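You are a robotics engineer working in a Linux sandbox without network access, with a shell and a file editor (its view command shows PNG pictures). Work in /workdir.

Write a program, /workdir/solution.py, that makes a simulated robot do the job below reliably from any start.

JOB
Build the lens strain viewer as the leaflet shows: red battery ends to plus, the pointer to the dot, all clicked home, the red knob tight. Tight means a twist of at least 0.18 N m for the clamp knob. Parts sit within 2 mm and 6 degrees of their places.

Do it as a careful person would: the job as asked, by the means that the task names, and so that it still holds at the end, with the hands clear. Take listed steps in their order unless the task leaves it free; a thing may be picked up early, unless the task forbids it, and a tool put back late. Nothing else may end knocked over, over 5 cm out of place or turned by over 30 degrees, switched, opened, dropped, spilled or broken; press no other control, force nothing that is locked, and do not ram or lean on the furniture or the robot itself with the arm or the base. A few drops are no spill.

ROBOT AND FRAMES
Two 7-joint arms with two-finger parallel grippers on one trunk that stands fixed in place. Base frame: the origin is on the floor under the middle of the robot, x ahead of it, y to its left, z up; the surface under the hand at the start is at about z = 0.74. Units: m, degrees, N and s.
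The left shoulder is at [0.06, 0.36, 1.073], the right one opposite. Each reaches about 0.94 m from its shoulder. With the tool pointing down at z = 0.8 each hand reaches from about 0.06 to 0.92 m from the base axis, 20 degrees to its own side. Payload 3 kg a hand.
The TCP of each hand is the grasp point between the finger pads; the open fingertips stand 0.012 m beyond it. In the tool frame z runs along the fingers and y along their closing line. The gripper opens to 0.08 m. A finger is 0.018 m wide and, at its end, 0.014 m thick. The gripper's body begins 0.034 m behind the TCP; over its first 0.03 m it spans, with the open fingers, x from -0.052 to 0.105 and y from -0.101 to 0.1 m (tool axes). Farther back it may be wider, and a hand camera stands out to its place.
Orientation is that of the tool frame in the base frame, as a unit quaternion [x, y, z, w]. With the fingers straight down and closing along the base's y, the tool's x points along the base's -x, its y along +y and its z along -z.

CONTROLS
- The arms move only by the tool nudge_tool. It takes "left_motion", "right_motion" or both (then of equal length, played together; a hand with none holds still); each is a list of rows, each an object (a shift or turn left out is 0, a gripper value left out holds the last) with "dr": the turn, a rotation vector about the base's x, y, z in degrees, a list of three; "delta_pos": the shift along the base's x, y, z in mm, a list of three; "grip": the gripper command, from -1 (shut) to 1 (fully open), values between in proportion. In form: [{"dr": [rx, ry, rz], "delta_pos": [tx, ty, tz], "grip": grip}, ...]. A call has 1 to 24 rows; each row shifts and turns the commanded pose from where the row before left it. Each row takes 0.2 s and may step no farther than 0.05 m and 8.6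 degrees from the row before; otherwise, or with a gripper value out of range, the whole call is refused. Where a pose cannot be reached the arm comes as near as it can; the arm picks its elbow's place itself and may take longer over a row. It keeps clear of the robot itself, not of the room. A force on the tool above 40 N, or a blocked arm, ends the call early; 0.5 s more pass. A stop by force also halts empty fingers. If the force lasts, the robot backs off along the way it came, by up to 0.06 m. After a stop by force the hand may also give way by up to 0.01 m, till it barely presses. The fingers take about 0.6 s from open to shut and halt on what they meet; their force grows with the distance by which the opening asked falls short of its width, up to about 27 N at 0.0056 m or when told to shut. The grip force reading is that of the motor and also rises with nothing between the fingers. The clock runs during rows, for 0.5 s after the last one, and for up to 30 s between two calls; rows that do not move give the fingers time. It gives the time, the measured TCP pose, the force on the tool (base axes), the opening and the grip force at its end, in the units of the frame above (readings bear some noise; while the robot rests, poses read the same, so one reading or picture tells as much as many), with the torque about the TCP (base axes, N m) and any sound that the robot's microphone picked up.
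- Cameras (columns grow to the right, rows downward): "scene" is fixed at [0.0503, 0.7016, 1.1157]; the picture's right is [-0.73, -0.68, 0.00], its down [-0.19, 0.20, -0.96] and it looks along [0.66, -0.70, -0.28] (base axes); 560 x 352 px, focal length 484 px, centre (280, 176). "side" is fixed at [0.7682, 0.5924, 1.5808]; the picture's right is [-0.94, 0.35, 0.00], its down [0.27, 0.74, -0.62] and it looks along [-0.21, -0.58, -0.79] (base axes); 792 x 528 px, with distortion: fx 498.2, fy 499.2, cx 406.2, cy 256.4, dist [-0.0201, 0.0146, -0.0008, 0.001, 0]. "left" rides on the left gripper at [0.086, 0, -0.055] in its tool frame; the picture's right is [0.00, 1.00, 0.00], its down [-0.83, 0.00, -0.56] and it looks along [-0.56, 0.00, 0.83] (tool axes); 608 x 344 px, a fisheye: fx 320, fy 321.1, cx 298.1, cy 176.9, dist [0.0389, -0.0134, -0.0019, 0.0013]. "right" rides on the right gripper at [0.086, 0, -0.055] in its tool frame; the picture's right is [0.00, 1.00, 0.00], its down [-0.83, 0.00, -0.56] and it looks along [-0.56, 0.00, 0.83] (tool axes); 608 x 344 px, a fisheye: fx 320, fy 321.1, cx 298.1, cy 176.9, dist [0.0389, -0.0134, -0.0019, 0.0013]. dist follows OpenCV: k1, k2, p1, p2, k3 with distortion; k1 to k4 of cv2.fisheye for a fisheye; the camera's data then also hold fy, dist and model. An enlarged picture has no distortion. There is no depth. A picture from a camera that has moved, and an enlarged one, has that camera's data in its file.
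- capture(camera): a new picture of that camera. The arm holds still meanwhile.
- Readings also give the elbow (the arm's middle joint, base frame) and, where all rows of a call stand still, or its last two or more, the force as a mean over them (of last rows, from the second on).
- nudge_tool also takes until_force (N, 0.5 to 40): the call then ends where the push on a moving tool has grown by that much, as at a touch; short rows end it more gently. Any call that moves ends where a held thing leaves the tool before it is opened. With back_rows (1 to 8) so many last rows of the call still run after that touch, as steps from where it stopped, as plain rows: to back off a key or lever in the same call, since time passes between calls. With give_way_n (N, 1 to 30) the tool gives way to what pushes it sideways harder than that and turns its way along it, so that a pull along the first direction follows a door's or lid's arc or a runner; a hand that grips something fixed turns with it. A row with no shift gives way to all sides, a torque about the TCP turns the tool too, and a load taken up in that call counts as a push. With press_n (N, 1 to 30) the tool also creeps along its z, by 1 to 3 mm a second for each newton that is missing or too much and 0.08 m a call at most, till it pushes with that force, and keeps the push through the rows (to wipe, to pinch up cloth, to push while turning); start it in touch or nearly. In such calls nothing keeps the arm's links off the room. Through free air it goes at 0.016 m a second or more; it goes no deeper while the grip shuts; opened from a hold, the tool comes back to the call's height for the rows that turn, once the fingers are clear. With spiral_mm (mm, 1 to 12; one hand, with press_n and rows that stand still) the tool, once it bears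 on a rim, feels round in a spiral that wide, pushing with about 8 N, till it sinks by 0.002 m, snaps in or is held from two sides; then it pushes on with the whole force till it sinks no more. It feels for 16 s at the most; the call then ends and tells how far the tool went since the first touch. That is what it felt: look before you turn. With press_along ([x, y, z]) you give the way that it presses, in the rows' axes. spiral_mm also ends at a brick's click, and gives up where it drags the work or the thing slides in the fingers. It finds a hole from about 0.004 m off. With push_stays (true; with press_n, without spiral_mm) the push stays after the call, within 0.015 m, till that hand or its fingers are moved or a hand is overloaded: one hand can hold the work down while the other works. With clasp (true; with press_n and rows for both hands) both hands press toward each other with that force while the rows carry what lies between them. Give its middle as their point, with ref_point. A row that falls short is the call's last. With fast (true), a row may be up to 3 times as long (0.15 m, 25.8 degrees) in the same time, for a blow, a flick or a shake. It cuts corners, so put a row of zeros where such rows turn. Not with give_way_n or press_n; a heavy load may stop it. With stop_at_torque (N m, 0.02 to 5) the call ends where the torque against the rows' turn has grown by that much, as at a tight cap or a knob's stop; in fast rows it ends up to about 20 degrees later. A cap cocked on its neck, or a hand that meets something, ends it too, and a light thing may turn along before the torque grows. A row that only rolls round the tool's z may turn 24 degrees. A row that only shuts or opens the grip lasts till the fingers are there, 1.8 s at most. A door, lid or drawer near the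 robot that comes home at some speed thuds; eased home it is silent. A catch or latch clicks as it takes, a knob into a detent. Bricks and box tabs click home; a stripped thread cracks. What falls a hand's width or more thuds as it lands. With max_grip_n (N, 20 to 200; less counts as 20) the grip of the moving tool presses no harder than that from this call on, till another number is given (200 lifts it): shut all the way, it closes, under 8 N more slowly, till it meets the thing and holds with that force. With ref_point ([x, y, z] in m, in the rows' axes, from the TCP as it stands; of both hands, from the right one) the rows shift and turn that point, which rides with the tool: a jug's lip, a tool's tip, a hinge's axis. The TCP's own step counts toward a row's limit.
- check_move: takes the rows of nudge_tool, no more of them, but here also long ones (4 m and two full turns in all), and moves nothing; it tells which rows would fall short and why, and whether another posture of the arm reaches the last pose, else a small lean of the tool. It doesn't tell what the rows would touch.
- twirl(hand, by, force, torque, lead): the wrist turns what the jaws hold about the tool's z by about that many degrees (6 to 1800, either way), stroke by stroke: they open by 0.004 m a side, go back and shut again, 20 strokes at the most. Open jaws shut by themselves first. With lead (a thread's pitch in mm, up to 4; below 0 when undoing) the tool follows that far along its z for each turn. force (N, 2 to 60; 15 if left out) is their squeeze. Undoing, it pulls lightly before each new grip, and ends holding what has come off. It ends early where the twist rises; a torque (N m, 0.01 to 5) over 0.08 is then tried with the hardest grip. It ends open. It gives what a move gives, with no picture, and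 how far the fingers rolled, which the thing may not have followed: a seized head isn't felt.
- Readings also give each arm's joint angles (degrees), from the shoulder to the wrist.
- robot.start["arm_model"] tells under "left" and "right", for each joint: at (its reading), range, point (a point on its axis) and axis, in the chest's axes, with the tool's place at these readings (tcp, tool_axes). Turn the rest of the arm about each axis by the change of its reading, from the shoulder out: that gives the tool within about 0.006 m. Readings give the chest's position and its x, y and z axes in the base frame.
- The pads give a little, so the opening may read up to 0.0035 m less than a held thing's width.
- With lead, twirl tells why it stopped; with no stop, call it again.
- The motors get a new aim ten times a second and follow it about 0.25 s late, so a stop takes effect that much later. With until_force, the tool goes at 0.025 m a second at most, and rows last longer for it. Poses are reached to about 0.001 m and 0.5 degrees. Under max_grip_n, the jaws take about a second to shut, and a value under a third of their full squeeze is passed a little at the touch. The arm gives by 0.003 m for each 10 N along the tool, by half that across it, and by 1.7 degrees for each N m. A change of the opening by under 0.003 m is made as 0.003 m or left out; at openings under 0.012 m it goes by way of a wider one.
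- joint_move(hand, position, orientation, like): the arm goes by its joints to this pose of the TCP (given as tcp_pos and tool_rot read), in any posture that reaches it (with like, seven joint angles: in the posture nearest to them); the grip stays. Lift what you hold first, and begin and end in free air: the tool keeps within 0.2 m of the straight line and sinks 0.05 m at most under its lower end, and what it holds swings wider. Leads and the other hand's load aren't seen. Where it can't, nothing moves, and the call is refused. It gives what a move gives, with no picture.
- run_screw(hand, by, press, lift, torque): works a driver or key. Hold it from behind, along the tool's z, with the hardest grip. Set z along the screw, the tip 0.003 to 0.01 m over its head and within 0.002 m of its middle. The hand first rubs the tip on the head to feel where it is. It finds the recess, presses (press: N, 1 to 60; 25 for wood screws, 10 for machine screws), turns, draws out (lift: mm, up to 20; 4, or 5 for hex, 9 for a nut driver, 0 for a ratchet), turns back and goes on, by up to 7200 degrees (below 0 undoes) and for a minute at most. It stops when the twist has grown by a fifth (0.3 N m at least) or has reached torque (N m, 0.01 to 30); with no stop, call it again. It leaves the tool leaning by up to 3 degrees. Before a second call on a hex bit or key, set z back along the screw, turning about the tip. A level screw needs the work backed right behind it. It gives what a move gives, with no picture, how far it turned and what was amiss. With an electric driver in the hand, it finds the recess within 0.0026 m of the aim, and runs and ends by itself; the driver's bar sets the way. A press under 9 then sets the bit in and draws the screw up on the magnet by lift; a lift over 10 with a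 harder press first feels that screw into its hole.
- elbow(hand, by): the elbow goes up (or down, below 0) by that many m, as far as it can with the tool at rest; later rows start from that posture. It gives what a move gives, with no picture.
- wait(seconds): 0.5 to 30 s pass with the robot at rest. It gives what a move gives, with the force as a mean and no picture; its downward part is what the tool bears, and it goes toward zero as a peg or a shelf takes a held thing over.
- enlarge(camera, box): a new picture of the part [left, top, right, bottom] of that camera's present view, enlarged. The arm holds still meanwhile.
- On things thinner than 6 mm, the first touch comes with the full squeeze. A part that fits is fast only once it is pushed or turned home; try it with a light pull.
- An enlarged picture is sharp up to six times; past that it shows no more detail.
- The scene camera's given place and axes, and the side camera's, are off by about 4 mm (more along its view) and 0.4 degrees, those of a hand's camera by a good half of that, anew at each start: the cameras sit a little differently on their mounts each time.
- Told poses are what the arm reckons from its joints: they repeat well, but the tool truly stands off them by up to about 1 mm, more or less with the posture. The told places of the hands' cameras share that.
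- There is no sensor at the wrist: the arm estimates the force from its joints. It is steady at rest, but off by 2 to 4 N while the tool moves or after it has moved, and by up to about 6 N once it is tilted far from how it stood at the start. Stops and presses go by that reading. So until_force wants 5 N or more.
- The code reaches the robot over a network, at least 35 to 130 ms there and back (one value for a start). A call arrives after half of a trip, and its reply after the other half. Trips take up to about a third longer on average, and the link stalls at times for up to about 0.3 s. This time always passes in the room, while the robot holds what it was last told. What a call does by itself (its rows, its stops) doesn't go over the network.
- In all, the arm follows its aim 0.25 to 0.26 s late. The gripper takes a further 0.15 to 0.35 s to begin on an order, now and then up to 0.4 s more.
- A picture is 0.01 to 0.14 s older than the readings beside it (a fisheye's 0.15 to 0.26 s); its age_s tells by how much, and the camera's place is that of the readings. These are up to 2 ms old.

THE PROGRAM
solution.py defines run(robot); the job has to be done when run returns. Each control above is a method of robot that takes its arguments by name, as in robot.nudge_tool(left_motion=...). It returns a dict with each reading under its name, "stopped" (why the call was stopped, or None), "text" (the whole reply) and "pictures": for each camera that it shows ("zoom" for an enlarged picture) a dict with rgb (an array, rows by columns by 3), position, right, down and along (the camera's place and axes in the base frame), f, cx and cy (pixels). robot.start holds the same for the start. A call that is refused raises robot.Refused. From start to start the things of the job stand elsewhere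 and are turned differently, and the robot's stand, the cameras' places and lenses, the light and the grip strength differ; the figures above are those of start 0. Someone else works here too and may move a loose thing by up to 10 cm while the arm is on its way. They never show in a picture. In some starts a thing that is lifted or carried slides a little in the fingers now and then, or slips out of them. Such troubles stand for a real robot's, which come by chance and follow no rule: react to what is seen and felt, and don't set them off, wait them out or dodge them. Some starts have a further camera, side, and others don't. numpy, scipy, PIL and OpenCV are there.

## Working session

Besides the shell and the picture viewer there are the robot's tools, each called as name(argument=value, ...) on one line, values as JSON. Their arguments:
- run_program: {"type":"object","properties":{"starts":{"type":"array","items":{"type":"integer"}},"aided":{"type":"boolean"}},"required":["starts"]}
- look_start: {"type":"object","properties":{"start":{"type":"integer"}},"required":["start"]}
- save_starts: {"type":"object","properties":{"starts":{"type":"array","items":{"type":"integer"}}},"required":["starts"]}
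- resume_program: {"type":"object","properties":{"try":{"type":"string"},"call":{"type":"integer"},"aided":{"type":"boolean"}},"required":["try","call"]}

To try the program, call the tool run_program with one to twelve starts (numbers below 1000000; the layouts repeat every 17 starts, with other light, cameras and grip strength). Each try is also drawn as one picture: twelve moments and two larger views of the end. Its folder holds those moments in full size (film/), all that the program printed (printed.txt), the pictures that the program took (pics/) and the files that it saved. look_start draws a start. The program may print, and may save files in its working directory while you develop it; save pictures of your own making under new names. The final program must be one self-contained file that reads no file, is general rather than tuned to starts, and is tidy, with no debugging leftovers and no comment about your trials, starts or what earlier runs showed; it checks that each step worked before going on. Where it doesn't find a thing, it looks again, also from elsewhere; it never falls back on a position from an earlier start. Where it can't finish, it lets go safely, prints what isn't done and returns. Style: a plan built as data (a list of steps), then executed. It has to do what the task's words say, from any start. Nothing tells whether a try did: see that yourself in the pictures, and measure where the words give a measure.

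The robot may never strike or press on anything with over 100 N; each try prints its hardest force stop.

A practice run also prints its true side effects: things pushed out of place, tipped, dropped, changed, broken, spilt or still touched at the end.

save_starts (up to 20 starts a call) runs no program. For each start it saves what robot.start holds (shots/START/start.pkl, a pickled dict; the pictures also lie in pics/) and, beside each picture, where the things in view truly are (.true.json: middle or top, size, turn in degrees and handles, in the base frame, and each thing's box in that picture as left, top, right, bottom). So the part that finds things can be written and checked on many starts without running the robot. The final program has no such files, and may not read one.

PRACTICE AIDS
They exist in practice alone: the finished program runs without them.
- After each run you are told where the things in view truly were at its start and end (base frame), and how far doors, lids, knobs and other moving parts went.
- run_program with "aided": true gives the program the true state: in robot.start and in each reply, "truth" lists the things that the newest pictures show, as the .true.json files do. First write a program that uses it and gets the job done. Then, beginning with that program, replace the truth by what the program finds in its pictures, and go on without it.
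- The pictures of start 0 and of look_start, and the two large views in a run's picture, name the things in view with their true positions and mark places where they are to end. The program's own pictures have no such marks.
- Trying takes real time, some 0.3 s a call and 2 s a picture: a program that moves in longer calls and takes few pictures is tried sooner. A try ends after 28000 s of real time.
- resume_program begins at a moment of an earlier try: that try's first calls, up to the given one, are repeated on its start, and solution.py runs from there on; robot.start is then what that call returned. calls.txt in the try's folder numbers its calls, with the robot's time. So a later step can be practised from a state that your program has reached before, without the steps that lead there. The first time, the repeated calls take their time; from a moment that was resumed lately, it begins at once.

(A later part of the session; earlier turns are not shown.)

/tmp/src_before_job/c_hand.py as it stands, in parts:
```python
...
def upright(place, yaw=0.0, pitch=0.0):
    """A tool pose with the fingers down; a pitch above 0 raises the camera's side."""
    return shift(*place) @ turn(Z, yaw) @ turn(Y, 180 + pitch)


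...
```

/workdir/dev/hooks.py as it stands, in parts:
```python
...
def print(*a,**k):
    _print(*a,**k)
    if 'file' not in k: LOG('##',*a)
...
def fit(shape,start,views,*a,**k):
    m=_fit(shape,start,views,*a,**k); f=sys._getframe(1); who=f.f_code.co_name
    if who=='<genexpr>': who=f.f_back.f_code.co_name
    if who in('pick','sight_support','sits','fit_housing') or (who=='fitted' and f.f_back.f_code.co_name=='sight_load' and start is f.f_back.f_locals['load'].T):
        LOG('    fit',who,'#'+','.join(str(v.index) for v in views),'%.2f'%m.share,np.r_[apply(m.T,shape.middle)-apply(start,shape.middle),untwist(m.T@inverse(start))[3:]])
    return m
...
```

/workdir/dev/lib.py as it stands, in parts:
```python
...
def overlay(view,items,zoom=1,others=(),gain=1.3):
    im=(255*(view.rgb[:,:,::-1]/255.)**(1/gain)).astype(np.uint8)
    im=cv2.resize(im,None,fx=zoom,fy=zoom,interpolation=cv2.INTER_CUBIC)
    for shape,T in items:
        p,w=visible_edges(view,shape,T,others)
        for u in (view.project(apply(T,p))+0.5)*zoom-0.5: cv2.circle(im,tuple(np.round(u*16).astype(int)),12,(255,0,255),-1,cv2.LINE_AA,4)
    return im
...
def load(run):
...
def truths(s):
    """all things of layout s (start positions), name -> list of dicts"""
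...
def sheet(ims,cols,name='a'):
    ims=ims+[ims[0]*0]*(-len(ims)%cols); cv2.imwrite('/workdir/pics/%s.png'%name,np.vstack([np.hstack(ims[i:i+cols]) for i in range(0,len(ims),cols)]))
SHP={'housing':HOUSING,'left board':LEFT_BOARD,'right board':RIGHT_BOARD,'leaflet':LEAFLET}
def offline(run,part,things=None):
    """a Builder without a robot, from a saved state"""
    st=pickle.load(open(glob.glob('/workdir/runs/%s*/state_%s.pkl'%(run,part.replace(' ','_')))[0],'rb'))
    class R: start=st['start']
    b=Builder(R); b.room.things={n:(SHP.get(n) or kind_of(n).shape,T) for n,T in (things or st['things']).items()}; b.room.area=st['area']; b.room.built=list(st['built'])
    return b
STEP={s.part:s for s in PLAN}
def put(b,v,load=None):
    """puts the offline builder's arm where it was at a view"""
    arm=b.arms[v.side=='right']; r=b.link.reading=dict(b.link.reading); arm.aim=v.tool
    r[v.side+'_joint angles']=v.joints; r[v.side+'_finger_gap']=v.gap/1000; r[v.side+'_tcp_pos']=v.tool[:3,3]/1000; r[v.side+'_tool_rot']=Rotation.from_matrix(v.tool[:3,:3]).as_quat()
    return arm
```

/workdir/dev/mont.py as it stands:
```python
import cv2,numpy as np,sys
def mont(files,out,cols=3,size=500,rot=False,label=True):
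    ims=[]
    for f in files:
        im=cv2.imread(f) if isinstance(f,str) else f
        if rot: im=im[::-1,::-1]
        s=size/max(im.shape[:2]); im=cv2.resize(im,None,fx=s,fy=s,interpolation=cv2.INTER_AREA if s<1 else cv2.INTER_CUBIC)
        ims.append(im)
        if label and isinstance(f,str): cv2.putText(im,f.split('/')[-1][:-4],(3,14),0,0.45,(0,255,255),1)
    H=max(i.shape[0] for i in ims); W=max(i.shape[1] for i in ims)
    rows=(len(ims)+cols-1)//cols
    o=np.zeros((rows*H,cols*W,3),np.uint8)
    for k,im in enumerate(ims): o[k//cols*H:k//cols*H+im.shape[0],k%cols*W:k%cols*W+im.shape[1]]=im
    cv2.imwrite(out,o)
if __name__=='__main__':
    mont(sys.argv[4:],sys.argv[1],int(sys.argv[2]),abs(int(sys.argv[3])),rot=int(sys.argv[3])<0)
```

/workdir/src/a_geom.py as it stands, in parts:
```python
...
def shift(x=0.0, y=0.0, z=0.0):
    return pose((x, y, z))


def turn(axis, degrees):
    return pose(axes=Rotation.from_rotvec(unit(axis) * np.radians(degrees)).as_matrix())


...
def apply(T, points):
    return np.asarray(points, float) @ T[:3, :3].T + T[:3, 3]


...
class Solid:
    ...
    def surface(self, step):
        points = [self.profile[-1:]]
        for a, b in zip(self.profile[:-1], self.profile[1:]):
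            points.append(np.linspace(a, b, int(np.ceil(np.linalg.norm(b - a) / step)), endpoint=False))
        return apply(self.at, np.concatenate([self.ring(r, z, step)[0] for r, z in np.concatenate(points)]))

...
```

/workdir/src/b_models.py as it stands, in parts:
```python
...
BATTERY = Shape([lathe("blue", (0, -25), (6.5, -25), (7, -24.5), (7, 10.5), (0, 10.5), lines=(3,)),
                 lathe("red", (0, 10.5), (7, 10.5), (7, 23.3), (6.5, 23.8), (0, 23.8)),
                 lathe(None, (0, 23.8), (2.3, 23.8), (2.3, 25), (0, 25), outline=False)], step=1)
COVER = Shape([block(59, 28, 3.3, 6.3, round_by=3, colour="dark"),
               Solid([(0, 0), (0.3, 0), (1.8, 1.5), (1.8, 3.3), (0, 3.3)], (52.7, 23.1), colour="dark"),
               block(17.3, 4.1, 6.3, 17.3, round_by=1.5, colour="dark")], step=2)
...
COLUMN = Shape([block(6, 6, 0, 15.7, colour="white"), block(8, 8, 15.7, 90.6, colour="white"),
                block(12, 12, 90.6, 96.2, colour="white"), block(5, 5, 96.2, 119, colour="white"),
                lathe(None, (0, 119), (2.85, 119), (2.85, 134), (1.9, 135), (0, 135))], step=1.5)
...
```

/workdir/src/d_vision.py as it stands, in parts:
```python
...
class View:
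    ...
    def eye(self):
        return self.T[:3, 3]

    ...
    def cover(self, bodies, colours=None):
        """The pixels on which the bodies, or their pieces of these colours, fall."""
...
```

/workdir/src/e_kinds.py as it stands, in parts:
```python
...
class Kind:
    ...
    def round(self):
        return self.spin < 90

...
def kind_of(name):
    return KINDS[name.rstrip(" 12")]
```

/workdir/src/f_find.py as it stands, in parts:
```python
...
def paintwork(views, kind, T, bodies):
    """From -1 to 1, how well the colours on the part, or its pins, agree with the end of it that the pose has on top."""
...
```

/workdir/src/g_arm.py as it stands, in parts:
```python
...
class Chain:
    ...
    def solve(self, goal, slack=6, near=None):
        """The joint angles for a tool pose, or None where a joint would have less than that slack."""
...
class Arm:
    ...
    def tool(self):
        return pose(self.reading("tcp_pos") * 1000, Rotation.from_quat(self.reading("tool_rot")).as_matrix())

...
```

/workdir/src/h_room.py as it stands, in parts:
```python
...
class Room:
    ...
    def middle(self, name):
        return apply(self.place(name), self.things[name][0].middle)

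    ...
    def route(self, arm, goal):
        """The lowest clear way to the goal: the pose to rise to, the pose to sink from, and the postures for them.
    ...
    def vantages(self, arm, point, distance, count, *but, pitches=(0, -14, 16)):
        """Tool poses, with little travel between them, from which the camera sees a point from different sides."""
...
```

```bash
cd /workdir && sed -n '/^\[9[0-9] /,/^\[16[0-9] /p' runs/036_start88/log.txt | cut -c1-200; echo; sed -n '/^\[6[0-9] /,/^\[14[0-9] /p' runs/036_start98/log.txt | cut -c1-200; echo;  sed -n '/^\[10[0-9] /,/^\[21[0-9] /p' runs/036_start90/log.txt | cut -c1-200
```

```text
[91 187]   inspect battery 1 #20,21 1s at [681. 461. 747.] tilt 90 yaw -67 | err [-0.3  0.7 -0.1] true tilt 135 yaw -130
[91 187]   choose Building left 0s price 4 play 18 tilt 0>0 goal [492.  28. 765.] tilt 90
[96 193]     fit pick #22 1.00 [ 1.1  0.7  1.2  0.1 -0.1 -0.2]
[96 193]     fit pick #22,20,21 0.94 [ 0.2 -0.1 -0.3 -0.5  0.4 -0.4]
[104 204]   picked gap 13.4/14.0
[109 213]     fit fit_housing #23 0.96 [-0.2 -1.  -0.   0.   0.   0.3]
[112 216]     fit fitted #24 0.67 [-0.  -0.  -0.1 -0.  -1.8  0. ]
[115 221]     fit fitted #25 0.87 [-0.2 -0.1 -0.  -0.  -0.6 -0. ]
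[116 221]     fit sight_support #26 0.97 [-0.3 -0.3 -0.3  0.   0.   0. ]
[123 230]   lower True height 4.8 off [-0.3  0.3] [ 1.   0.4 -0.7]
[134 246]   push False steps 10 moved [ 0.   0.5 -3.7] max [ 2.1 -1.9 31. ]
[135 246]     fit fitted #27 0.87 [-0.3 -0.1 -0.3  0.  -0.4  0.1]
[152 270]   push False steps 10 moved [-0.5  0.5 -0.4] max [-1.3  2.  32.7]
[153 272] ## battery 1: pressed in fully, but no click was heard
[154 272]     fit sits #28 0.78 [-0.2 -0.2  0.2 -0.  -0.  -1.3]
[154 272]   confirmed at [492.  27. 765.] tilt 90 yaw -0 | err [ -0.1   4.1 -10.9] true tilt 130 yaw -90
[154 272] ## battery 1: built in
[154 272] ===== battery 2 real 415
[162 281]   inspect battery 2 #29,30 1s at [543. 159. 747.] tilt 91 yaw -17 | err [-0.5 -0.1 -0.1] true tilt 45 yaw 164

[62 117]   inspect battery 1 #16,17 2s at [443. 248. 759.] tilt 90 yaw -57 | err [-0.5  1.2  0.3] true tilt 0 yaw 34
[62 117]   choose Building left 2s price 46 play 18 tilt 12>12 goal [442.  27. 766.] tilt 90
[68 132]     fit pick #18 1.00 [ 0.7  0.3  0.1 -0.   0.  -0. ]
[68 132]     fit pick #18,16,17 0.93 [ 0.4 -0.  -0.4 -0.2  0.3 -0.2]
[75 142]   picked gap 13.4/14.0
[80 151]     fit fit_housing #19 0.85 [ 0.1  0.9 -0.   0.   0.  -0.1]
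[83 155]     fit fitted #20 0.98 [ 0.3 -0.  -0.8 -0.   0.3  0.1]
[84 155]     fit sight_support #21 0.84 [ 0.3 -0.2 -0.4  0.   0.  -0. ]
[91 162]   lower False height 15.0 off [ 0.6 -0.2] [-0.5  1.7  0. ]
[93 164]     fit sight_support #22 0.87 [ 0.  -0.1  0.4  0.   0.  -0. ]
[96 166]     fit fitted #23 0.99 [ 0.2 -0.  -0.3 -0.  -1.3  0. ]
[97 166]     fit sight_support #24 0.85 [-0.1  0.1  0.1  0.   0.   0. ]
[105 176]     ! nudge_tool ['the left tool went since the first touch: [0.0003, -0.0008, -0.0083]', 'stopped in row 4 (left hand): it sank and bears again, or is held from two sides; the commanded pos
[105 176]   lower True height 4.9 off [ 0.4 -0.9] [0.3 1.2 1.1]
[118 194]   push False steps 12 moved [-1.   1.1 -7.8] max [ 4.3  5.3 33.1]
[119 194]     fit fitted #25 0.80 [-1.2 -0.  -1.9  0.   2.3 -0.1]
[135 216]   push False steps 9 moved [-0.8  1.3  0.5] max [-2.2  1.6 35.5]
[136 218] ## battery 1: pressed in fully, but no click was heard
[137 218]     fit sits #26 0.70 [-0.3  0.1  0.4  0.1  0.  -1.2]
[137 218]   confirmed at [442.  28. 766.] tilt 90 yaw -0 | err [ 1.4  1.9 -7.4] true tilt 19 yaw -89
[137 218] ## battery 1: built in
[137 218] ===== battery 2 real 342
[148 236]   inspect battery 2 #27,28 2s at [556. 232. 747.] tilt 91 yaw -93 | err [0.4 0.9 0.4] true tilt 0 yaw 86

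[101 205]     fit pick #27 0.92 [ 0.1 -0.1  0.4 -0.1  0.   0.2]
[101 205]     fit pick #27,25,26 0.94 [ 0.   0.   0.  -0.   0.   0.2]
[106 213]   picked gap 13.4/14.0
[110 216]     fit fit_housing #28 0.73 [-1.1  0.5  0.  -0.  -0.  -0.3]
[113 220]     fit fitted #29 0.99 [ 0.8  0.  -0.8  0.   0.2 -0.1]
[114 220]     fit sight_support #30 0.79 [ 0.  -0.3  0.5 -0.  -0.   0.1]
[121 228]   lower False height 14.7 off [0.3 0.2] [ 0.7 -0.5  1. ]
[123 230]     fit sight_support #31 0.74 [-0.   0.1 -0.3 -0.  -0.   0. ]
[126 232]     fit fitted #32 1.00 [ 0.6  0.  -0.4  0.  -0.1  0. ]
[127 232]     fit sight_support #33 0.81 [ 0.1 -0.2  0.3 -0.  -0.  -0. ]
[131 241]     ! nudge_tool ['the right tool went since the first touch: [-0.0005, -0.0021, -0.0128]', 'heard: snap', 'stopped in row 4 (right hand): it sank and bears again, or is held from two sides;
[131 241]   lower True height 1.9 off [-0.1 -2. ] [-0.6 -1.2  1.7]
[131 241]   push True steps -1 moved [0. 0. 0.] max [-0.6 -1.2  1.7]
[135 246]     fit sits #34 0.81 [-0.2 -0.4  1.1  3.  -0.   0.8]
[135 246]   confirmed at [541.  27. 766.] tilt 90 yaw -0 | err [-0.9  1.4 -1.4] true tilt 29 yaw -89
[135 246] ## battery 1: built in
[135 246] ===== battery 2 real 429
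[144 259]   inspect battery 2 #35,36 1s at [509. 149. 747.] tilt 90 yaw 175 | err [-0.3  0.1  0.1] true tilt 110 yaw 37
[144 259]   choose Freeing left 13s price 9 play 18 tilt 0>0 goal [450. 177. 747.] tilt 90
[149 278]     fit pick #37 1.00 [-0.4  0.1  0.1  0.1 -0.1 -0.3]
[149 278]     fit pick #37,35,36 1.00 [-0.   0.  -0.3  0.3 -0.4 -0.1]
[154 287]   picked gap 49.8/50.6
[159 292]     fit fitted #38 1.00 [ 1.   0.  -0.9 -0.  -0.2  0.1]
[172 308]   inspect battery 2 #39,40 1s at [453. 174. 747.] tilt 90 yaw 140 | err [-0.1 -0.1 -0.1] true tilt 135 yaw 40
[172 308]   choose Building left 0s price 4 play 18 tilt 0>0 goal [541.  85. 766.] tilt 90
[177 318]     fit pick #41 1.00 [-0.6 -0.3  1.   0.  -0.   0.1]
[177 318]     fit pick #41,39,40 0.98 [-0. -0. -0.  0. -0.  0.]
[186 329]   picked gap 13.4/14.0
[190 335]     fit fit_housing #42 0.86 [ 1.  -0.2 -0.  -0.   0.   0.2]
[193 338]     fit fitted #43 1.00 [ 0.7  0.  -0.1  0.   0.5  0.2]
[194 338]     fit sight_support #44 0.76 [ 0.1  0.2 -0.2  0.  -0.  -0. ]
[200 346]   lower False height 10.6 off [0.3 0.4] [-0.2 -1.   2.6]
[202 348]     fit sight_support #45 0.77 [-0.2 -0.   0.6 -0.  -0.   0. ]
[205 350]     fit fitted #46 1.00 [ 0.3  0.  -0.2  0.   0.   0.1]
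[206 350]     fit sight_support #47 0.77 [-0.1  0.1 -0.8  0.  -0.  -0. ]
[210 364]     ! nudge_tool ['the left tool went since the first touch: [-0.0004, 0.0017, -0.0075]', 'heard: snap', 'stopped in row 4 (left hand): it sank and bears again, or is held from two sides; th
```

```bash
cd /workdir && cat > dev/t.py <<'E'
from lib import *
ims=[]
for run,ks in (('036_start88',(24,25,27,28)),('036_start98',(20,23,25,26))):
    V=load(run)
    for k in ks:
        v=V[k]; T=v.tool@v.load[1] if v.load else v.things['housing']@STEP['battery 1'].seat
        ims.append(cv2.resize(overlay(v,[(BATTERY,T)]),(500,500)))
        print(k,v.tag,[(t['centre'],t['yaw'],t['tilt'],t.get('size')) for t in v.truth if t['name'] in('battery','viewer housing')],apply(T,BATTERY.middle),T[:3,2], v.tool[:3,0])
sheet(ims,4)
E
cd dev && python t.py
```

```text
24 battery 1:sight_load [([0.492, 0.027, 0.793], -90.0, 133, [0.05, 0.014, 0.015]), ([0.543, 0.159, 0.747], 164.0, 44, [0.05, 0.014, 0.015]), ([0.529, 0.055, 0.764], -90.0, 0, [0.18, 0.138, 0.048])] [492.28  27.   797.4 ] [-0.01 -1.   -0.  ] [0.01 1.   0.  ]
25 battery 1:sight_load [([0.492, 0.023, 0.803], -90.0, 129, [0.05, 0.014, 0.015]), ([0.543, 0.159, 0.747], 164.0, 44, [0.05, 0.014, 0.015]), ([0.529, 0.055, 0.764], -90.0, 0, [0.18, 0.138, 0.048])] [491.68  27.1  797.53] [-0. -1.  0.] [ 0.    0.92 -0.4 ]
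27 battery 1:sight_load [([0.492, 0.024, 0.776], -90.0, 131, [0.05, 0.014, 0.015]), ([0.543, 0.159, 0.747], 164.0, 45, [0.05, 0.014, 0.015]), ([0.529, 0.055, 0.764], -90.0, 0, [0.18, 0.138, 0.048])] [491.56  27.83 766.21] [-0.01 -1.   -0.  ] [ 0.01  0.92 -0.39]
28 battery 1:confirm [([0.492, 0.023, 0.776], -90.0, 130, [0.05, 0.014, 0.015]), ([0.543, 0.159, 0.747], 164.0, 45, [0.05, 0.014, 0.015]), ([0.529, 0.055, 0.764], -90.0, 0, [0.18, 0.138, 0.048])] [491.87  27.06 765.1 ] [-0. -1. -0.] [0. 1. 0.]
20 battery 1:sight_load [([0.556, 0.231, 0.747], 86.0, 0, [0.05, 0.014, 0.015]), ([0.442, 0.027, 0.798], -90.0, 3, [0.05, 0.014, 0.015]), ([0.479, 0.055, 0.764], -90.0, 0, [0.18, 0.138, 0.048])] [442.08  27.9  796.53] [-0. -1.  0.] [-0.   -0.98  0.21]
23 battery 1:sight_load [([0.556, 0.231, 0.747], 86.0, 0, [0.05, 0.014, 0.015]), ([0.442, 0.028, 0.797], -90.0, 3, [0.05, 0.014, 0.015]), ([0.479, 0.055, 0.764], -90.0, 0, [0.18, 0.138, 0.048])] [442.23  27.95 796.79] [-0.01 -1.   -0.  ] [-0.   -0.98  0.2 ]
25 battery 1:sight_load [([0.556, 0.231, 0.747], 86.0, 0, [0.05, 0.014, 0.015]), ([0.441, 0.027, 0.773], -89.0, 20, [0.05, 0.014, 0.015]), ([0.479, 0.055, 0.764], -90.0, 0, [0.18, 0.138, 0.048])] [441.83  28.04 762.72] [ 0.   -1.   -0.02] [ 0.01 -0.98  0.2 ]
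26 battery 1:confirm [([0.556, 0.231, 0.747], 86.0, 0, [0.05, 0.014, 0.015]), ([0.441, 0.026, 0.773], -89.0, 19, [0.05, 0.014, 0.015]), ([0.478, 0.055, 0.764], -90.0, 0, [0.18, 0.138, 0.048])] [442.42  27.88 765.6 ] [-0. -1. -0.] [ 0.01 -1.    0.  ]
```

View /workdir/pics/a.png

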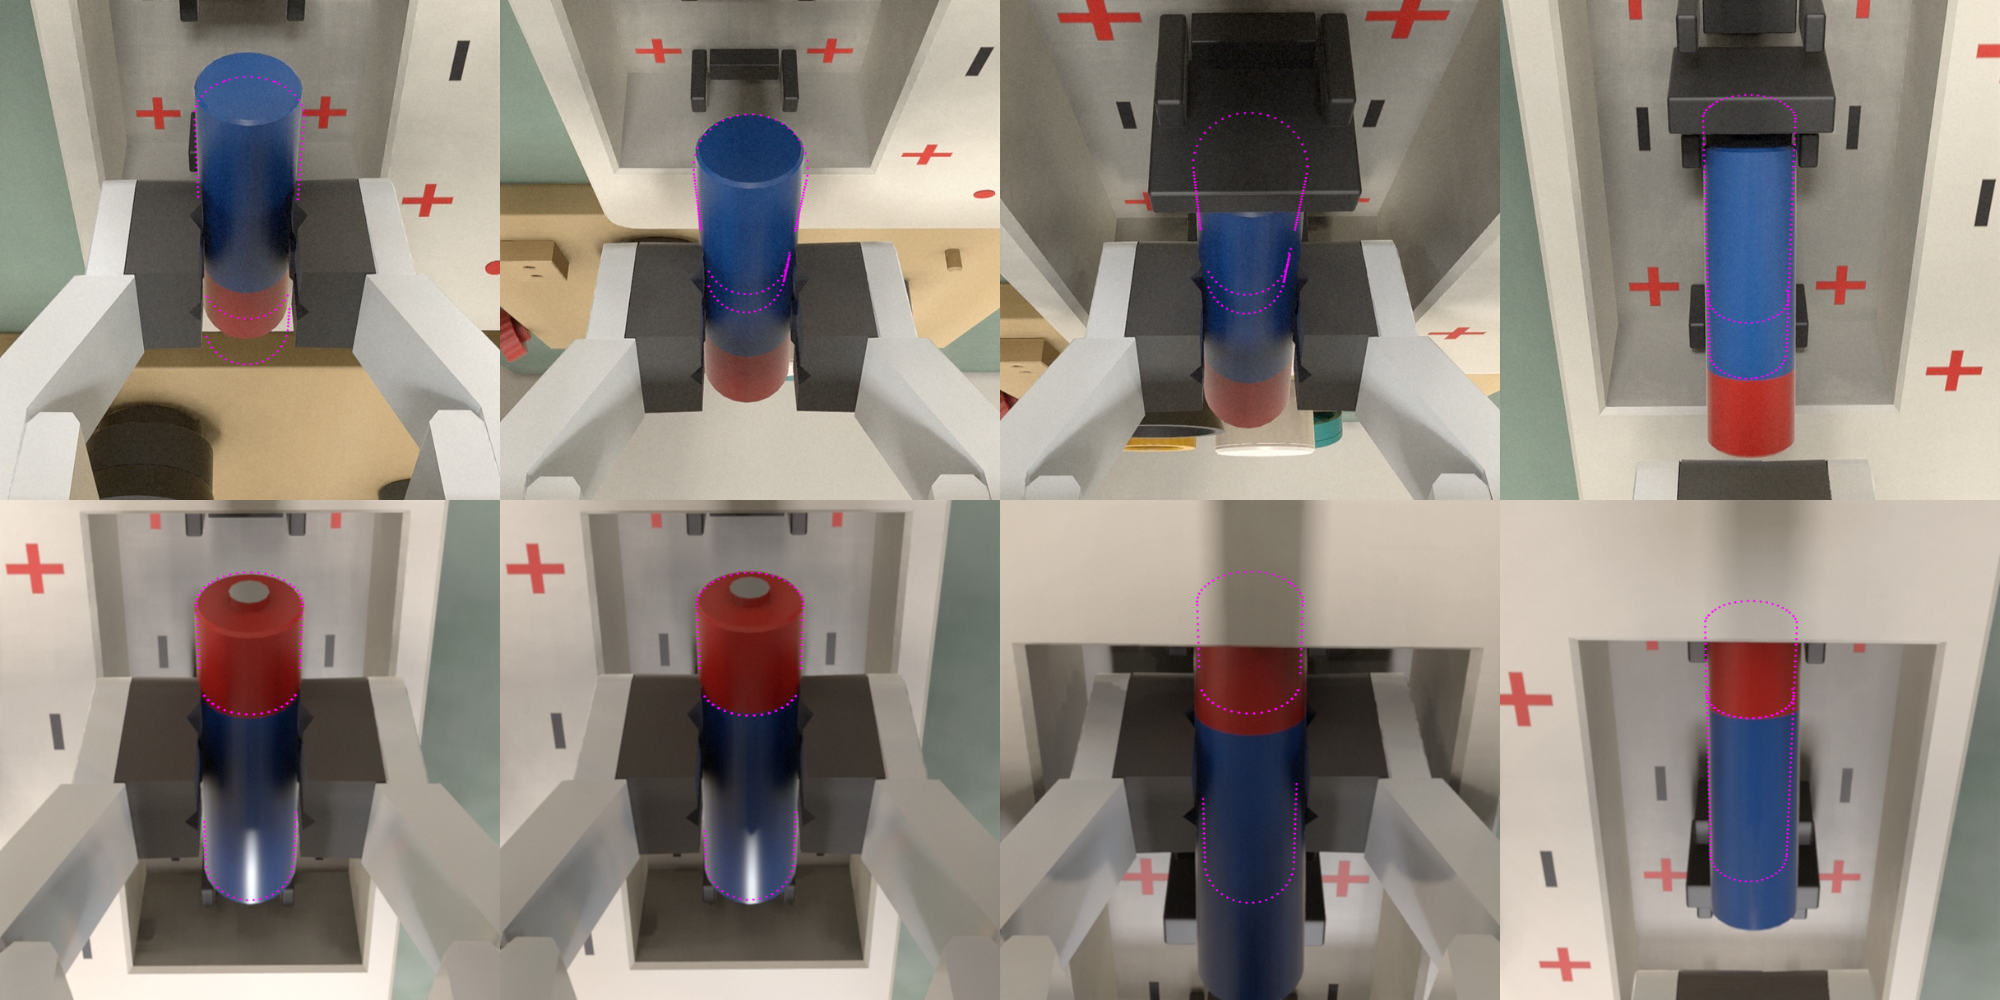

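```bash
cd /workdir && cat > dev/t.py <<'E'
from lib import *
import time
kind=kind_of('battery')
def painted(view,T,bodies):
    hidden=view.cover(view.hand)
    total=0
    shape=kind.shape
    pts=[apply(T,s.surface(1.5)) for s in shape.solids[:2]]
    return paintwork([view],kind,T,bodies)
for run,ks in (('036_start88',(24,25,27)),('036_start98',(20,25)),('035_start76',(23,26,75))):
    V=load(run)
    for k in ks:
        v=V[k]; bodies=[(SHP.get(m) or kind_of(m).shape,P) for m,P in v.things.items()]
        t0=time.time()
        tr=min([np.array(t['centre'])*1000 for t in v.truth if t['name']=='battery'],key=lambda c:np.linalg.norm(c-v.tool[:3,3]))
        def fitted(start): return fit(BATTERY, start, [v], (2.5, 1.5, 0.8, 0.4), (2, 0.4, 2, 0.7, 5, 1), riding=[v.tool], others=bodies)
        slips = [np.eye(4)]+[shift(x, 0, z + 6) @ turn(Y, a) @ shift(z=-6) for x, z, a in product((-5, 0, 5), (-3, 0, 4, 8), (-24, -12, 0, 12, 24))]
        M=[fitted(s@v.load[1]) for s in slips]
        print(run,k,'%.0fs'%(time.time()-t0))
        R=[(m.share,m.surplus,painted(v,v.tool@m.T,bodies),*(apply(v.tool@m.T,BATTERY.middle)-tr),np.degrees(np.arcsin((v.tool@m.T)[2,2]))) for m in M]
        print('  first',np.array(R[0]))
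        for r in sorted(R,key=lambda r:-r[1])[:4]: print('  ',np.array(r))
        print('  best paint',np.array(max(R,key=lambda r:r[0]+r[2])))
        print('  nearest',np.array(min(R,key=lambda r:np.linalg.norm(r[3:6]))))
E
cd dev && python t.py
```

```text
036_start88 24 2s
  first [ 0.67 32.83  0.18  0.26 -0.02  4.51  1.81]
   [  0.94 107.4   -0.71   0.2    5.69  -3.48 -23.37]
   [ 1.   98.    0.42  0.24  0.94  0.61  0.52]
   [  0.93  87.16  -0.18   0.21   0.74  -3.61 -10.56]
   [  0.91  81.49  -0.13   0.21   4.92   0.27 -13.54]
  best paint [ 1.   98.    0.42  0.24  0.94  0.61  0.52]
  nearest [  0.71  39.41  -0.1    0.35   0.45   0.85 -21.63]
036_start88 25 2s
  first [ 0.87 88.05 -0.72 -0.4   3.92 -5.38  0.72]
   [  0.94 124.84  -0.71  -0.25   1.88  -7.27  -1.19]
   [  0.93 122.15  -0.68  -0.46  -4.08  -9.69   0.15]
   [  0.9  119.52  -0.7   -0.31   0.09  -6.51 -12.78]
   [  0.9  117.56  -0.71  -0.21   4.89  -7.51  -6.53]
  best paint [ 1.   98.    0.41 -0.29  0.83 -0.09 24.29]
  nearest [ 0.71 40.67 -0.1  -0.19  0.8  -0.3   3.98]
036_start88 27 2s
  first [ 0.87 88.89 -0.8  -0.5   3.65 -9.41  0.34]
   [  0.94 121.6   -0.73  -0.6    1.22  -7.64 -12.17]
   [  0.89 118.44  -0.72  -0.6    2.37  -4.43 -11.17]
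   [  0.91 115.24   0.09  -0.49   8.    -7.98 -22.89]
   [  0.89 112.9   -0.75  -0.51  -0.1  -11.21 -12.7 ]
  best paint [ 0.79 55.37  0.25 -0.49 -4.04 -4.03 26.18]
  nearest [ 0.85 66.46 -0.01 -0.45 -1.97 -4.12 12.46]
036_start98 20 3s
  first [  0.98 114.     0.43   0.13   0.77  -0.62   0.41]
   [  0.99 114.     0.41   0.15   0.47  -0.29   0.63]
   [  0.98 114.     0.43   0.13   0.77  -0.62   0.41]
   [  0.98 114.     0.43   0.13   0.77  -0.62   0.41]
   [ 0.89 93.05  0.39  0.18 -0.27 -2.21 10.22]
  best paint [  0.98 114.     0.43   0.13   0.77  -0.62   0.41]
  nearest [  0.99 114.     0.41   0.15   0.47  -0.29   0.63]
036_start98 25 2s
  first [ 0.8  62.23  0.53  0.84  2.56 -8.67  0.86]
   [  0.99  90.61   0.47   0.69   7.76  -6.56 -25.77]
   [ 0.83 80.25  0.44  0.92 -4.27 -9.05 24.51]
   [  0.95  78.     0.47   0.8    4.51  -3.93 -22.84]
   [ 0.84 76.88  0.51  0.82  0.3  -8.19  8.32]
  best paint [  0.99  90.61   0.47   0.69   7.76  -6.56 -25.77]
  nearest [  0.62  23.83   0.35   0.77  -1.18  -3.35 -25.58]
035_start76 23 2s
  first [ 0.76 51.81  0.05 -0.17  3.64 -1.87  8.89]
   [ 0.98 96.13  0.39 -0.24  1.57  0.53 22.58]
   [ 0.89 85.94  0.42 -0.14 -3.69 -1.4  27.02]
   [  0.82  83.23  -0.7   -0.15   1.49 -10.21 -10.23]
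   [  0.75  73.58  -0.7   -0.05  -2.51  -8.24 -23.09]
  best paint [ 0.98 96.13  0.39 -0.24  1.57  0.53 22.58]
  nearest [ 0.67 37.68  0.01 -0.12 -0.67  0.42 -7.03]
035_start76 26 2s
  first [  0.37 -23.17  -0.71  -0.22   2.49 -12.69   0.83]
   [ 0.72 35.72  0.14 -0.2  -3.82 -5.67 26.26]
   [  0.72  26.32  -0.09  -0.27  -4.13 -10.55  23.51]
   [ 0.67 22.35 -0.1  -0.14  0.61 -9.96 25.91]
   [ 0.61 13.7  -0.15 -0.14  5.17 -9.4  27.93]
  best paint [ 0.72 35.72  0.14 -0.2  -3.82 -5.67 26.26]
  nearest [ 0.72 35.72  0.14 -0.2  -3.82 -5.67 26.26]
035_start76 75 2s
  first [ 0.7  25.77  0.19  0.08 -0.05 -5.53  1.27]
   [  0.86  72.25  -0.24   0.07  -4.61  -4.45 -22.16]
   [ 0.92 69.22  0.47  0.02 -4.88 -4.03 -2.13]
   [  0.84  68.38  -0.19   0.06  -4.04  -3.21 -23.14]
   [ 0.94 68.    0.46  0.14 -1.04 -1.52 -2.24]
  best paint [ 0.92 69.22  0.47  0.02 -4.88 -4.03 -2.13]
  nearest [  0.88  67.25   0.41   0.1   -1.1   -0.31 -10.64]
```

```bash
cd /workdir && sed -n '/^\[17[0-9] /,/^\[22[0-9] /p' runs/036_start86/log.txt | cut -c1-200; sed -n '183,196p' runs/036_start86/calls.txt; sed -n '/^\[27[0-9] /,/^\[34[0-9] /p' runs/036_start86/log.txt | cut -c1-200; echo; sed -n '/===== column/,/column: built/p' runs/036_start95/log.txt | cut -c1-200; cat > dev/t.py <<'E'
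from lib import *
V=load('036_start86'); ims=[]
for k in (35,36,37,38,39,40,61,62):
    v=V[k]; T=v.tool@v.load[1] if v.load else v.things['cover']
    print(k,v.tag,[(t['centre'],t['yaw'],t['tilt']) for t in v.truth if t['name']=='battery cover'])
    ims.append(cv2.resize(overlay(v,[(COVER,T)]),(480,400)))
sheet(ims,4)
E
cd dev; python t.py
```

```text
[173 307]     fit sits #33 0.92 [-0.7 -0.1  1.2  0.6 -0.  -0.2]
[173 307]   confirmed at [592.  35. 765.] tilt 90 yaw -0 | err [ 0.5  0.9 -0.9] true tilt 117 yaw -90
[173 307] ## battery 2: built in
[173 307] ===== cover real 386
[183 325]   inspect cover #34,35,36 2s at [468. 420. 756.] tilt 23 yaw 13 | err [-0.5 -0.2 -0.9] true tilt 22 yaw -167
[183 325]   choose Building left 0s price 24 play 18 tilt 23>0 goal [591.   5. 774.] tilt 0
[189 335]     fit pick #37 0.98 [ 0.4 -0.8 -0.5  0.6 -0.1  0.1]
[189 335]     fit pick #37,34,35,36 0.74 [ 0.  -0.1  0.2  0.   0.1  0. ]
[192 340]     ! nudge_tool ['stopped in row 1 (left hand): the force on the tool passed its limit at 40 N (the readings are from after the stop); the commanded pose is now the measured one']
[194 344]   picked gap 7.9/8.0
[199 351]     fit fit_housing #38 0.92 [ 0. -0.  0. -0. -0.  0.]
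[202 355]     fit fitted #39 0.39 [ 0.6 -0.   0.2  0.1 -1.3 -0.2]
[202 355] ## cover: it does not show well in the fingers
[209 372]     fit fitted #40 0.07 [-0.  0. -0.  0.  0.  0.]
[215 384] ===== cover real 441
[222 392]   inspect cover None 1s MISSING
183 325.3 s enlarge
184 327.6 s nudge_tool
185 328.9 s nudge_tool
186 331.8 s joint_move
187 334.2 s nudge_tool
188 335.0 s nudge_tool
189 335.1 s enlarge
190 336.2 s nudge_tool
191 338.9 s nudge_tool
192 340.0 s nudge_tool
193 341.6 s nudge_tool
194 343.6 s nudge_tool
195 345.8 s nudge_tool
196 348.0 s joint_move
[277 504]   inspect cover #58,59 1s at [614. 142. 774.] tilt 15 yaw 127 | err [-0.3  0.1 -1.3] true tilt 15 yaw 127
[277 504]   choose Freeing left 29s price 13 play 17 tilt 0>0 goal [622. 488. 754.] tilt 15
[282 539]     fit pick #60 0.98 [-0.1 -0.5 -0.1  0.2 -0.5  0.1]
[282 539]     fit pick #60,58,59 0.88 [-0.2 -0.2  0.1  0.3 -0.5  0.2]
[287 548]   picked gap 54.8/63.3
[293 559]     fit fitted #61 0.17 [ 0.3  0.1  0.2  0.  -0.7  0. ]
[308 583]   inspect cover #62,63,64 3s at [622. 487. 748.] tilt 3 yaw 135 | err [-0.   1.4 -0.7] true tilt 0 yaw 135
[308 583]   choose Building left 1s price 16 play 18 tilt 3>0 goal [591.   6. 775.] tilt 0
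[313 593]     fit pick #65 0.97 [ 0.3 -1.1 -0.7  2.7 -1.7  0.4]
[313 593]     fit pick #65,62,63,64 0.72 [ 0.1 -0.3  0.1  0.2  0.2  0.1]
[322 605]   picked gap 7.3/8.0
[327 615]     fit fit_housing #66 0.68 [ 0.4 -0.2 -0.  -0.   0.  -0.1]
[330 620]     fit fitted #67 0.85 [-0.4  0.2  1.2 -0.5  0.6  0.1]
[331 620]     fit sight_support #68 0.75 [-0.3  0.1 -0.4  0.   0.  -0. ]
[338 627]   lower True height 0.5 off [0.2 0.2] [ 0.7 -0.4  1.9]
[344 636]     ! nudge_tool ['heard: snap']

[393 571] ===== column real 715
[395 574] ## column: the left arm has no clear way
[396 577] ===== column real 719
[396 577] ## column: the left arm has no clear way
[397 580] ===== column real 720
[397 580] ## column: the left arm has no clear way
[398 582] ===== column real 721
[398 582] ## column: the left arm has no clear way
[399 584] ===== column real 723
[399 584] ## column: the left arm has no clear way
[400 586] ===== column real 724
[409 598]   inspect column #73,74 1s at [553. 134. 821.] tilt 0 yaw -2 | err [-0.   0.6 -0.2] true tilt 0 yaw -92
[409 598]   choose Building left 0s price 3 play 18 tilt 0>0 goal [559. -26. 761.] tilt 0
[413 606]     fit pick #75 0.92 [-0.7  0.4  0.2 -0.1  0.1 -0.1]
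[413 606]     fit pick #75,73,74 0.88 [-0.1  0.2 -0.3 -0.1 -0.  -0.9]
[420 615]   picked gap 10.1/10.0
[424 619]     fit fit_housing #76 0.96 [ 1.1 -0.6  0.  -0.  -0.   0. ]
[427 623]     fit fitted #77 0.85 [-0.6  0.1 -1.1  0.  -0.3  0.1]
[428 623]     fit sight_support #78 0.94 [ 0.1  0.8  0.1  0.  -0.   0. ]
[435 631]   lower True height 1.5 off [ 0.5 -0.7] [-0.5 -0.5 -0.1]
[441 639]     ! nudge_tool ['head pan, tilt: [-6.2, 52.8]', 'heard: snap']
[442 640]   push True steps 6 moved [-1.5  0.  -1.4] max [-3.  -2.2 15.5]
[446 644]     fit sits #79 0.90 [-0.2  0.1 -0.7 -0.1  0.2  0.1]
[446 644]   confirmed at [560. -26. 829.] tilt 0 yaw -0 | err [0.3 0.8 0.1] true tilt 0 yaw -90
[446 644] ## column: built in
35 cover:look_round [([0.468, 0.42, 0.757], -167.0, 22)]
36 cover:look_round [([0.468, 0.42, 0.757], -167.0, 22)]
37 cover:pick [([0.468, 0.42, 0.757], -167.0, 22)]
38 cover:approach [([0.614, 0.142, 0.775], 127.0, 15)]
39 cover:sight_load [([0.614, 0.142, 0.775], 127.0, 15)]
40 cover:sight_load [([0.614, 0.142, 0.775], 127.0, 15)]
61 cover:sight_load [([0.622, 0.488, 0.787], 137.0, 16)]
62 cover:look_round [([0.622, 0.486, 0.749], 135.0, 0)]
```

View /workdir/pics/a.png

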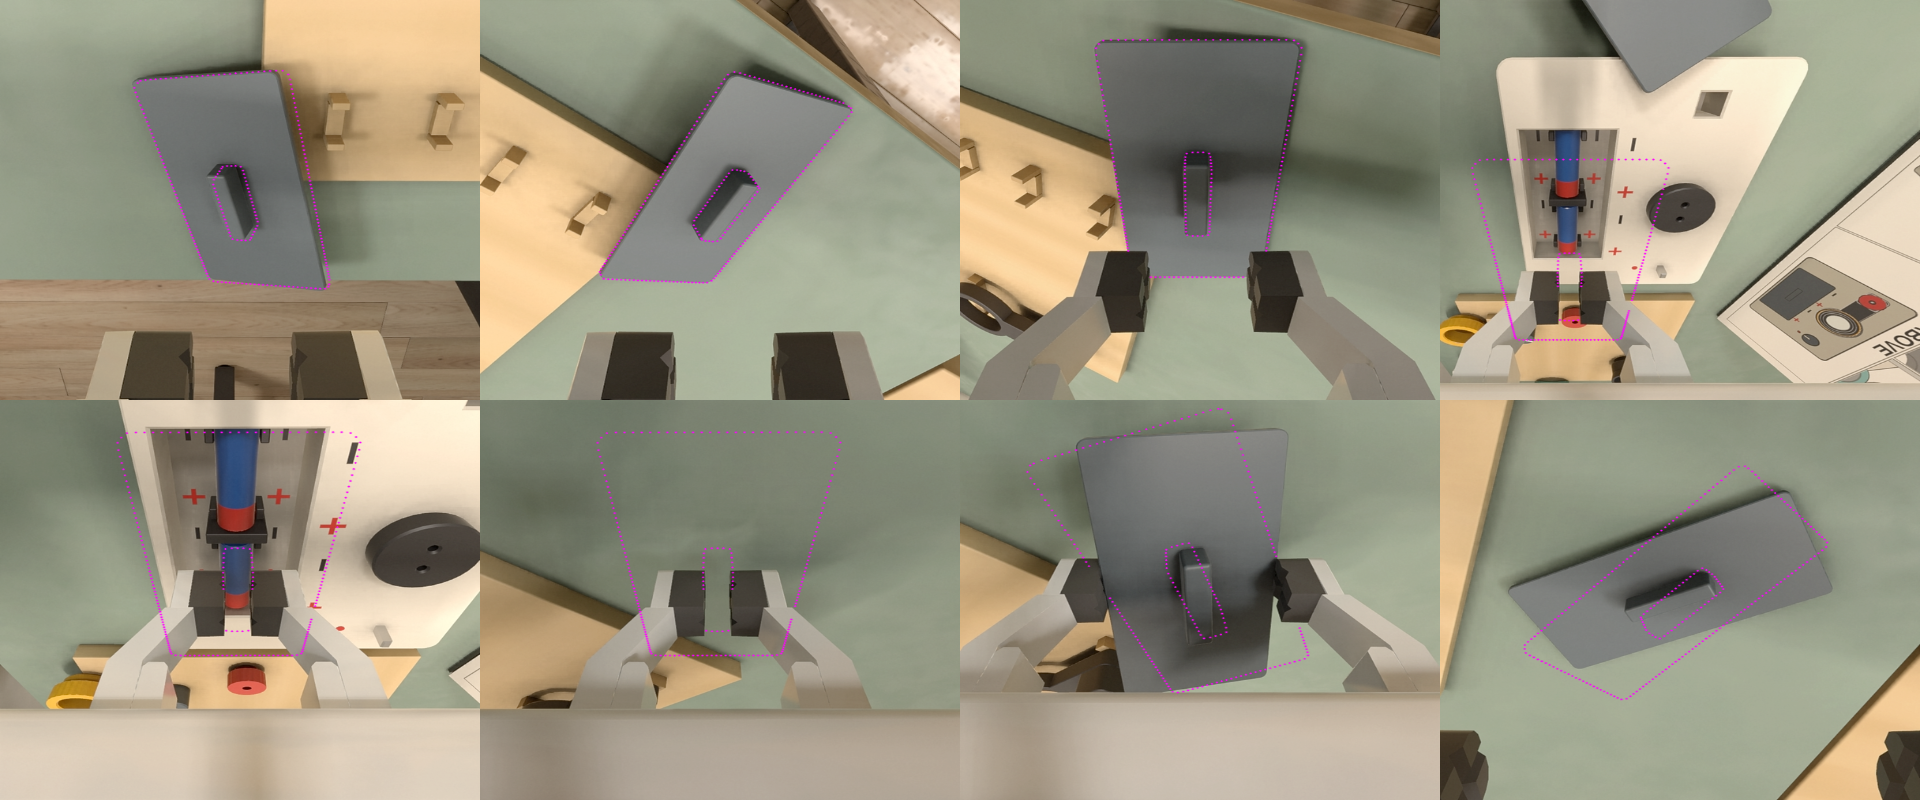

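```bash
cd /workdir && cat > dev/t.py <<'E'
from lib import *
b=offline('036_start95','column'); V=load('036_start95')
st=pickle.load(open('/workdir/runs/036_start95/state_column.pkl','rb'))
print(st['parked'],st['arms']['left'][2][:3,3],st['arms']['right'][2][:3,3])
for v in V[70:75]: print(v.index,v.side,v.tag,v.call,v.tool[:3,3],v.joints)
arm=b.arms[0]; room=b.room
park=upright((450,380,1200)); q=arm.chain.solve(park,2); print(q)
class v: side='left'; tool=park; joints=q; gap=26.
put(b,v)
pt=room.middle('column')
for tool in room.vantages(arm,pt,150+1.2*COLUMN.reach,4,'column'):
    print(tool[:3,3],arm.chain.solve(tool))
    try: r=room.route(arm,tool); print('ok',r[0][:3,3],r[1][:3,3])
    except Trouble as t: print(t)
E
cd dev; python t.py; sed -n '385,404p' ../runs/036_start95/calls.txt
```

```text
['right'] [ 450.7  380.5 1374.6] [ 450. -380. 1200.]
70 right teal ring:sight_load 385 [559.6 -94.5 831.5] [ 27.   25.    1.  123.8  -0.8  31.2 -16.3]
71 right teal ring:sight_support 386 [559.6 -94.5 831.5] [ 27.   25.    1.  123.8  -0.8  31.2 -16.3]
72 right teal ring:confirm 393 [560.2 -94.8 841.3] [ 26.7  23.8   1.2 123.9  -1.   32.3 -16.3]
73 left column:look_round 406 [545.4 177.  957.6] [ 21.3   4.   -0.6 131.9  -0.2  44.2 -59.4]
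74 left column:look_round 409 [594.8 118.4 957.3] [  21.9   14.3    2.5  117.4   -0.7   48.5 -175.1]
[ -2.92 -30.6    0.   129.85   0.    80.75  -2.93]
[530.94 172.01 957.39] [ 21.78   2.19   0.   134.24   0.01  43.57 -38.23]
ok [ 450.  340. 1200.] [530.94 132.01 957.39]
[597.33 133.68 957.39] [  22.85   13.64    0.    118.49    0.01   47.87 -157.16]
ok [ 450.  340. 1200.] [597.33  93.68 957.39]
[591.06 199.47 942.63] [  12.96   12.65    0.65  121.77   17.34   50.84 -118.05]
ok [ 450.  340. 1200.] [591.06 159.47 942.63]
[530.94  95.34 957.39] [ 29.34   7.19   0.   127.6    0.01  45.22  89.33]
ok [ 450.  340. 1200.] [530.94  55.34 957.39]
385 562.3 s enlarge
386 562.4 s enlarge
387 563.6 s nudge_tool
388 564.4 s nudge_tool
389 566.3 s nudge_tool
390 567.9 s nudge_tool
391 569.1 s nudge_tool
392 571.0 s nudge_tool
393 571.1 s enlarge
394 573.8 s joint_move
395 574.5 s nudge_tool
396 577.3 s nudge_tool
397 579.5 s nudge_tool
398 581.7 s nudge_tool
399 584.0 s nudge_tool
400 586.2 s nudge_tool
401 587.5 s nudge_tool
402 589.0 s joint_move
403 590.4 s joint_move
404 592.6 s nudge_tool
```

```bash
cd /workdir && cat > dev/t.py <<'E'
from lib import *
ims=[]
for s in range(17):
    st=pickle.load(open(f'/workdir/shots/{s}/start.pkl','rb')); p=st['pictures']
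    h=truths(s)['viewer housing'][0]['centre']
    print(s,h,np.round(p['scene']['position'],2),'side' in p and np.round(p['side']['position'],2))
    ims.append(cv2.resize(np.asarray(p['scene']['rgb'])[:,:,::-1],(400,250)))
sheet(ims,5)
E
cd dev; python t.py
```

```text
0 [0.679, 0.005, 0.764] [0.05 0.7  1.12] [0.77 0.59 1.58]
1 [0.629, 0.005, 0.764] [0.4  0.96 1.14] [1.02 0.54 1.59]
2 [0.629, 0.055, 0.764] [-0.09  0.01  1.51] [0.81 0.84 1.48]
3 [0.529, 0.055, 0.764] [0.05 1.18 1.42] [ 0.01 -0.    2.17]
4 [0.629, -0.045, 0.764] [0.03 1.04 1.32] [ 0.88 -0.46  1.67]
5 [0.579, 0.055, 0.764] [0.3  0.95 1.19] [0.98 0.61 1.97]
6 [0.629, 0.055, 0.764] [0.21 0.84 1.19] [0.92 0.73 1.39]
7 [0.579, 0.005, 0.764] [0.15 1.12 1.24] [0.77 0.58 1.54]
8 [0.629, 0.005, 0.764] [0.29 0.8  1.21] [0.1  1.29 1.85]
9 [0.579, 0.005, 0.764] [0.25 1.12 1.39] [0.81 0.44 1.65]
10 [0.529, -0.095, 0.764] [0.37 1.09 1.38] [-0.16  0.27  1.52]
11 [0.629, 0.005, 0.764] [0.35 0.81 1.18] [1.01 0.46 1.58]
12 [0.579, 0.055, 0.764] [0.24 0.87 1.19] [0.37 0.05 1.79]
13 [0.479, 0.055, 0.764] [0.27 0.87 1.22] [0.3  1.25 2.03]
14 [0.579, -0.045, 0.764] [0.03 1.03 1.36] [0.9  0.58 1.46]
15 [0.629, 0.055, 0.764] [-0.14  1.03  1.37] [ 1.08 -0.18  1.62]
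16 [0.629, 0.005, 0.764] [0.04 0.67 1.25] [ 1.08 -0.08  1.67]
```

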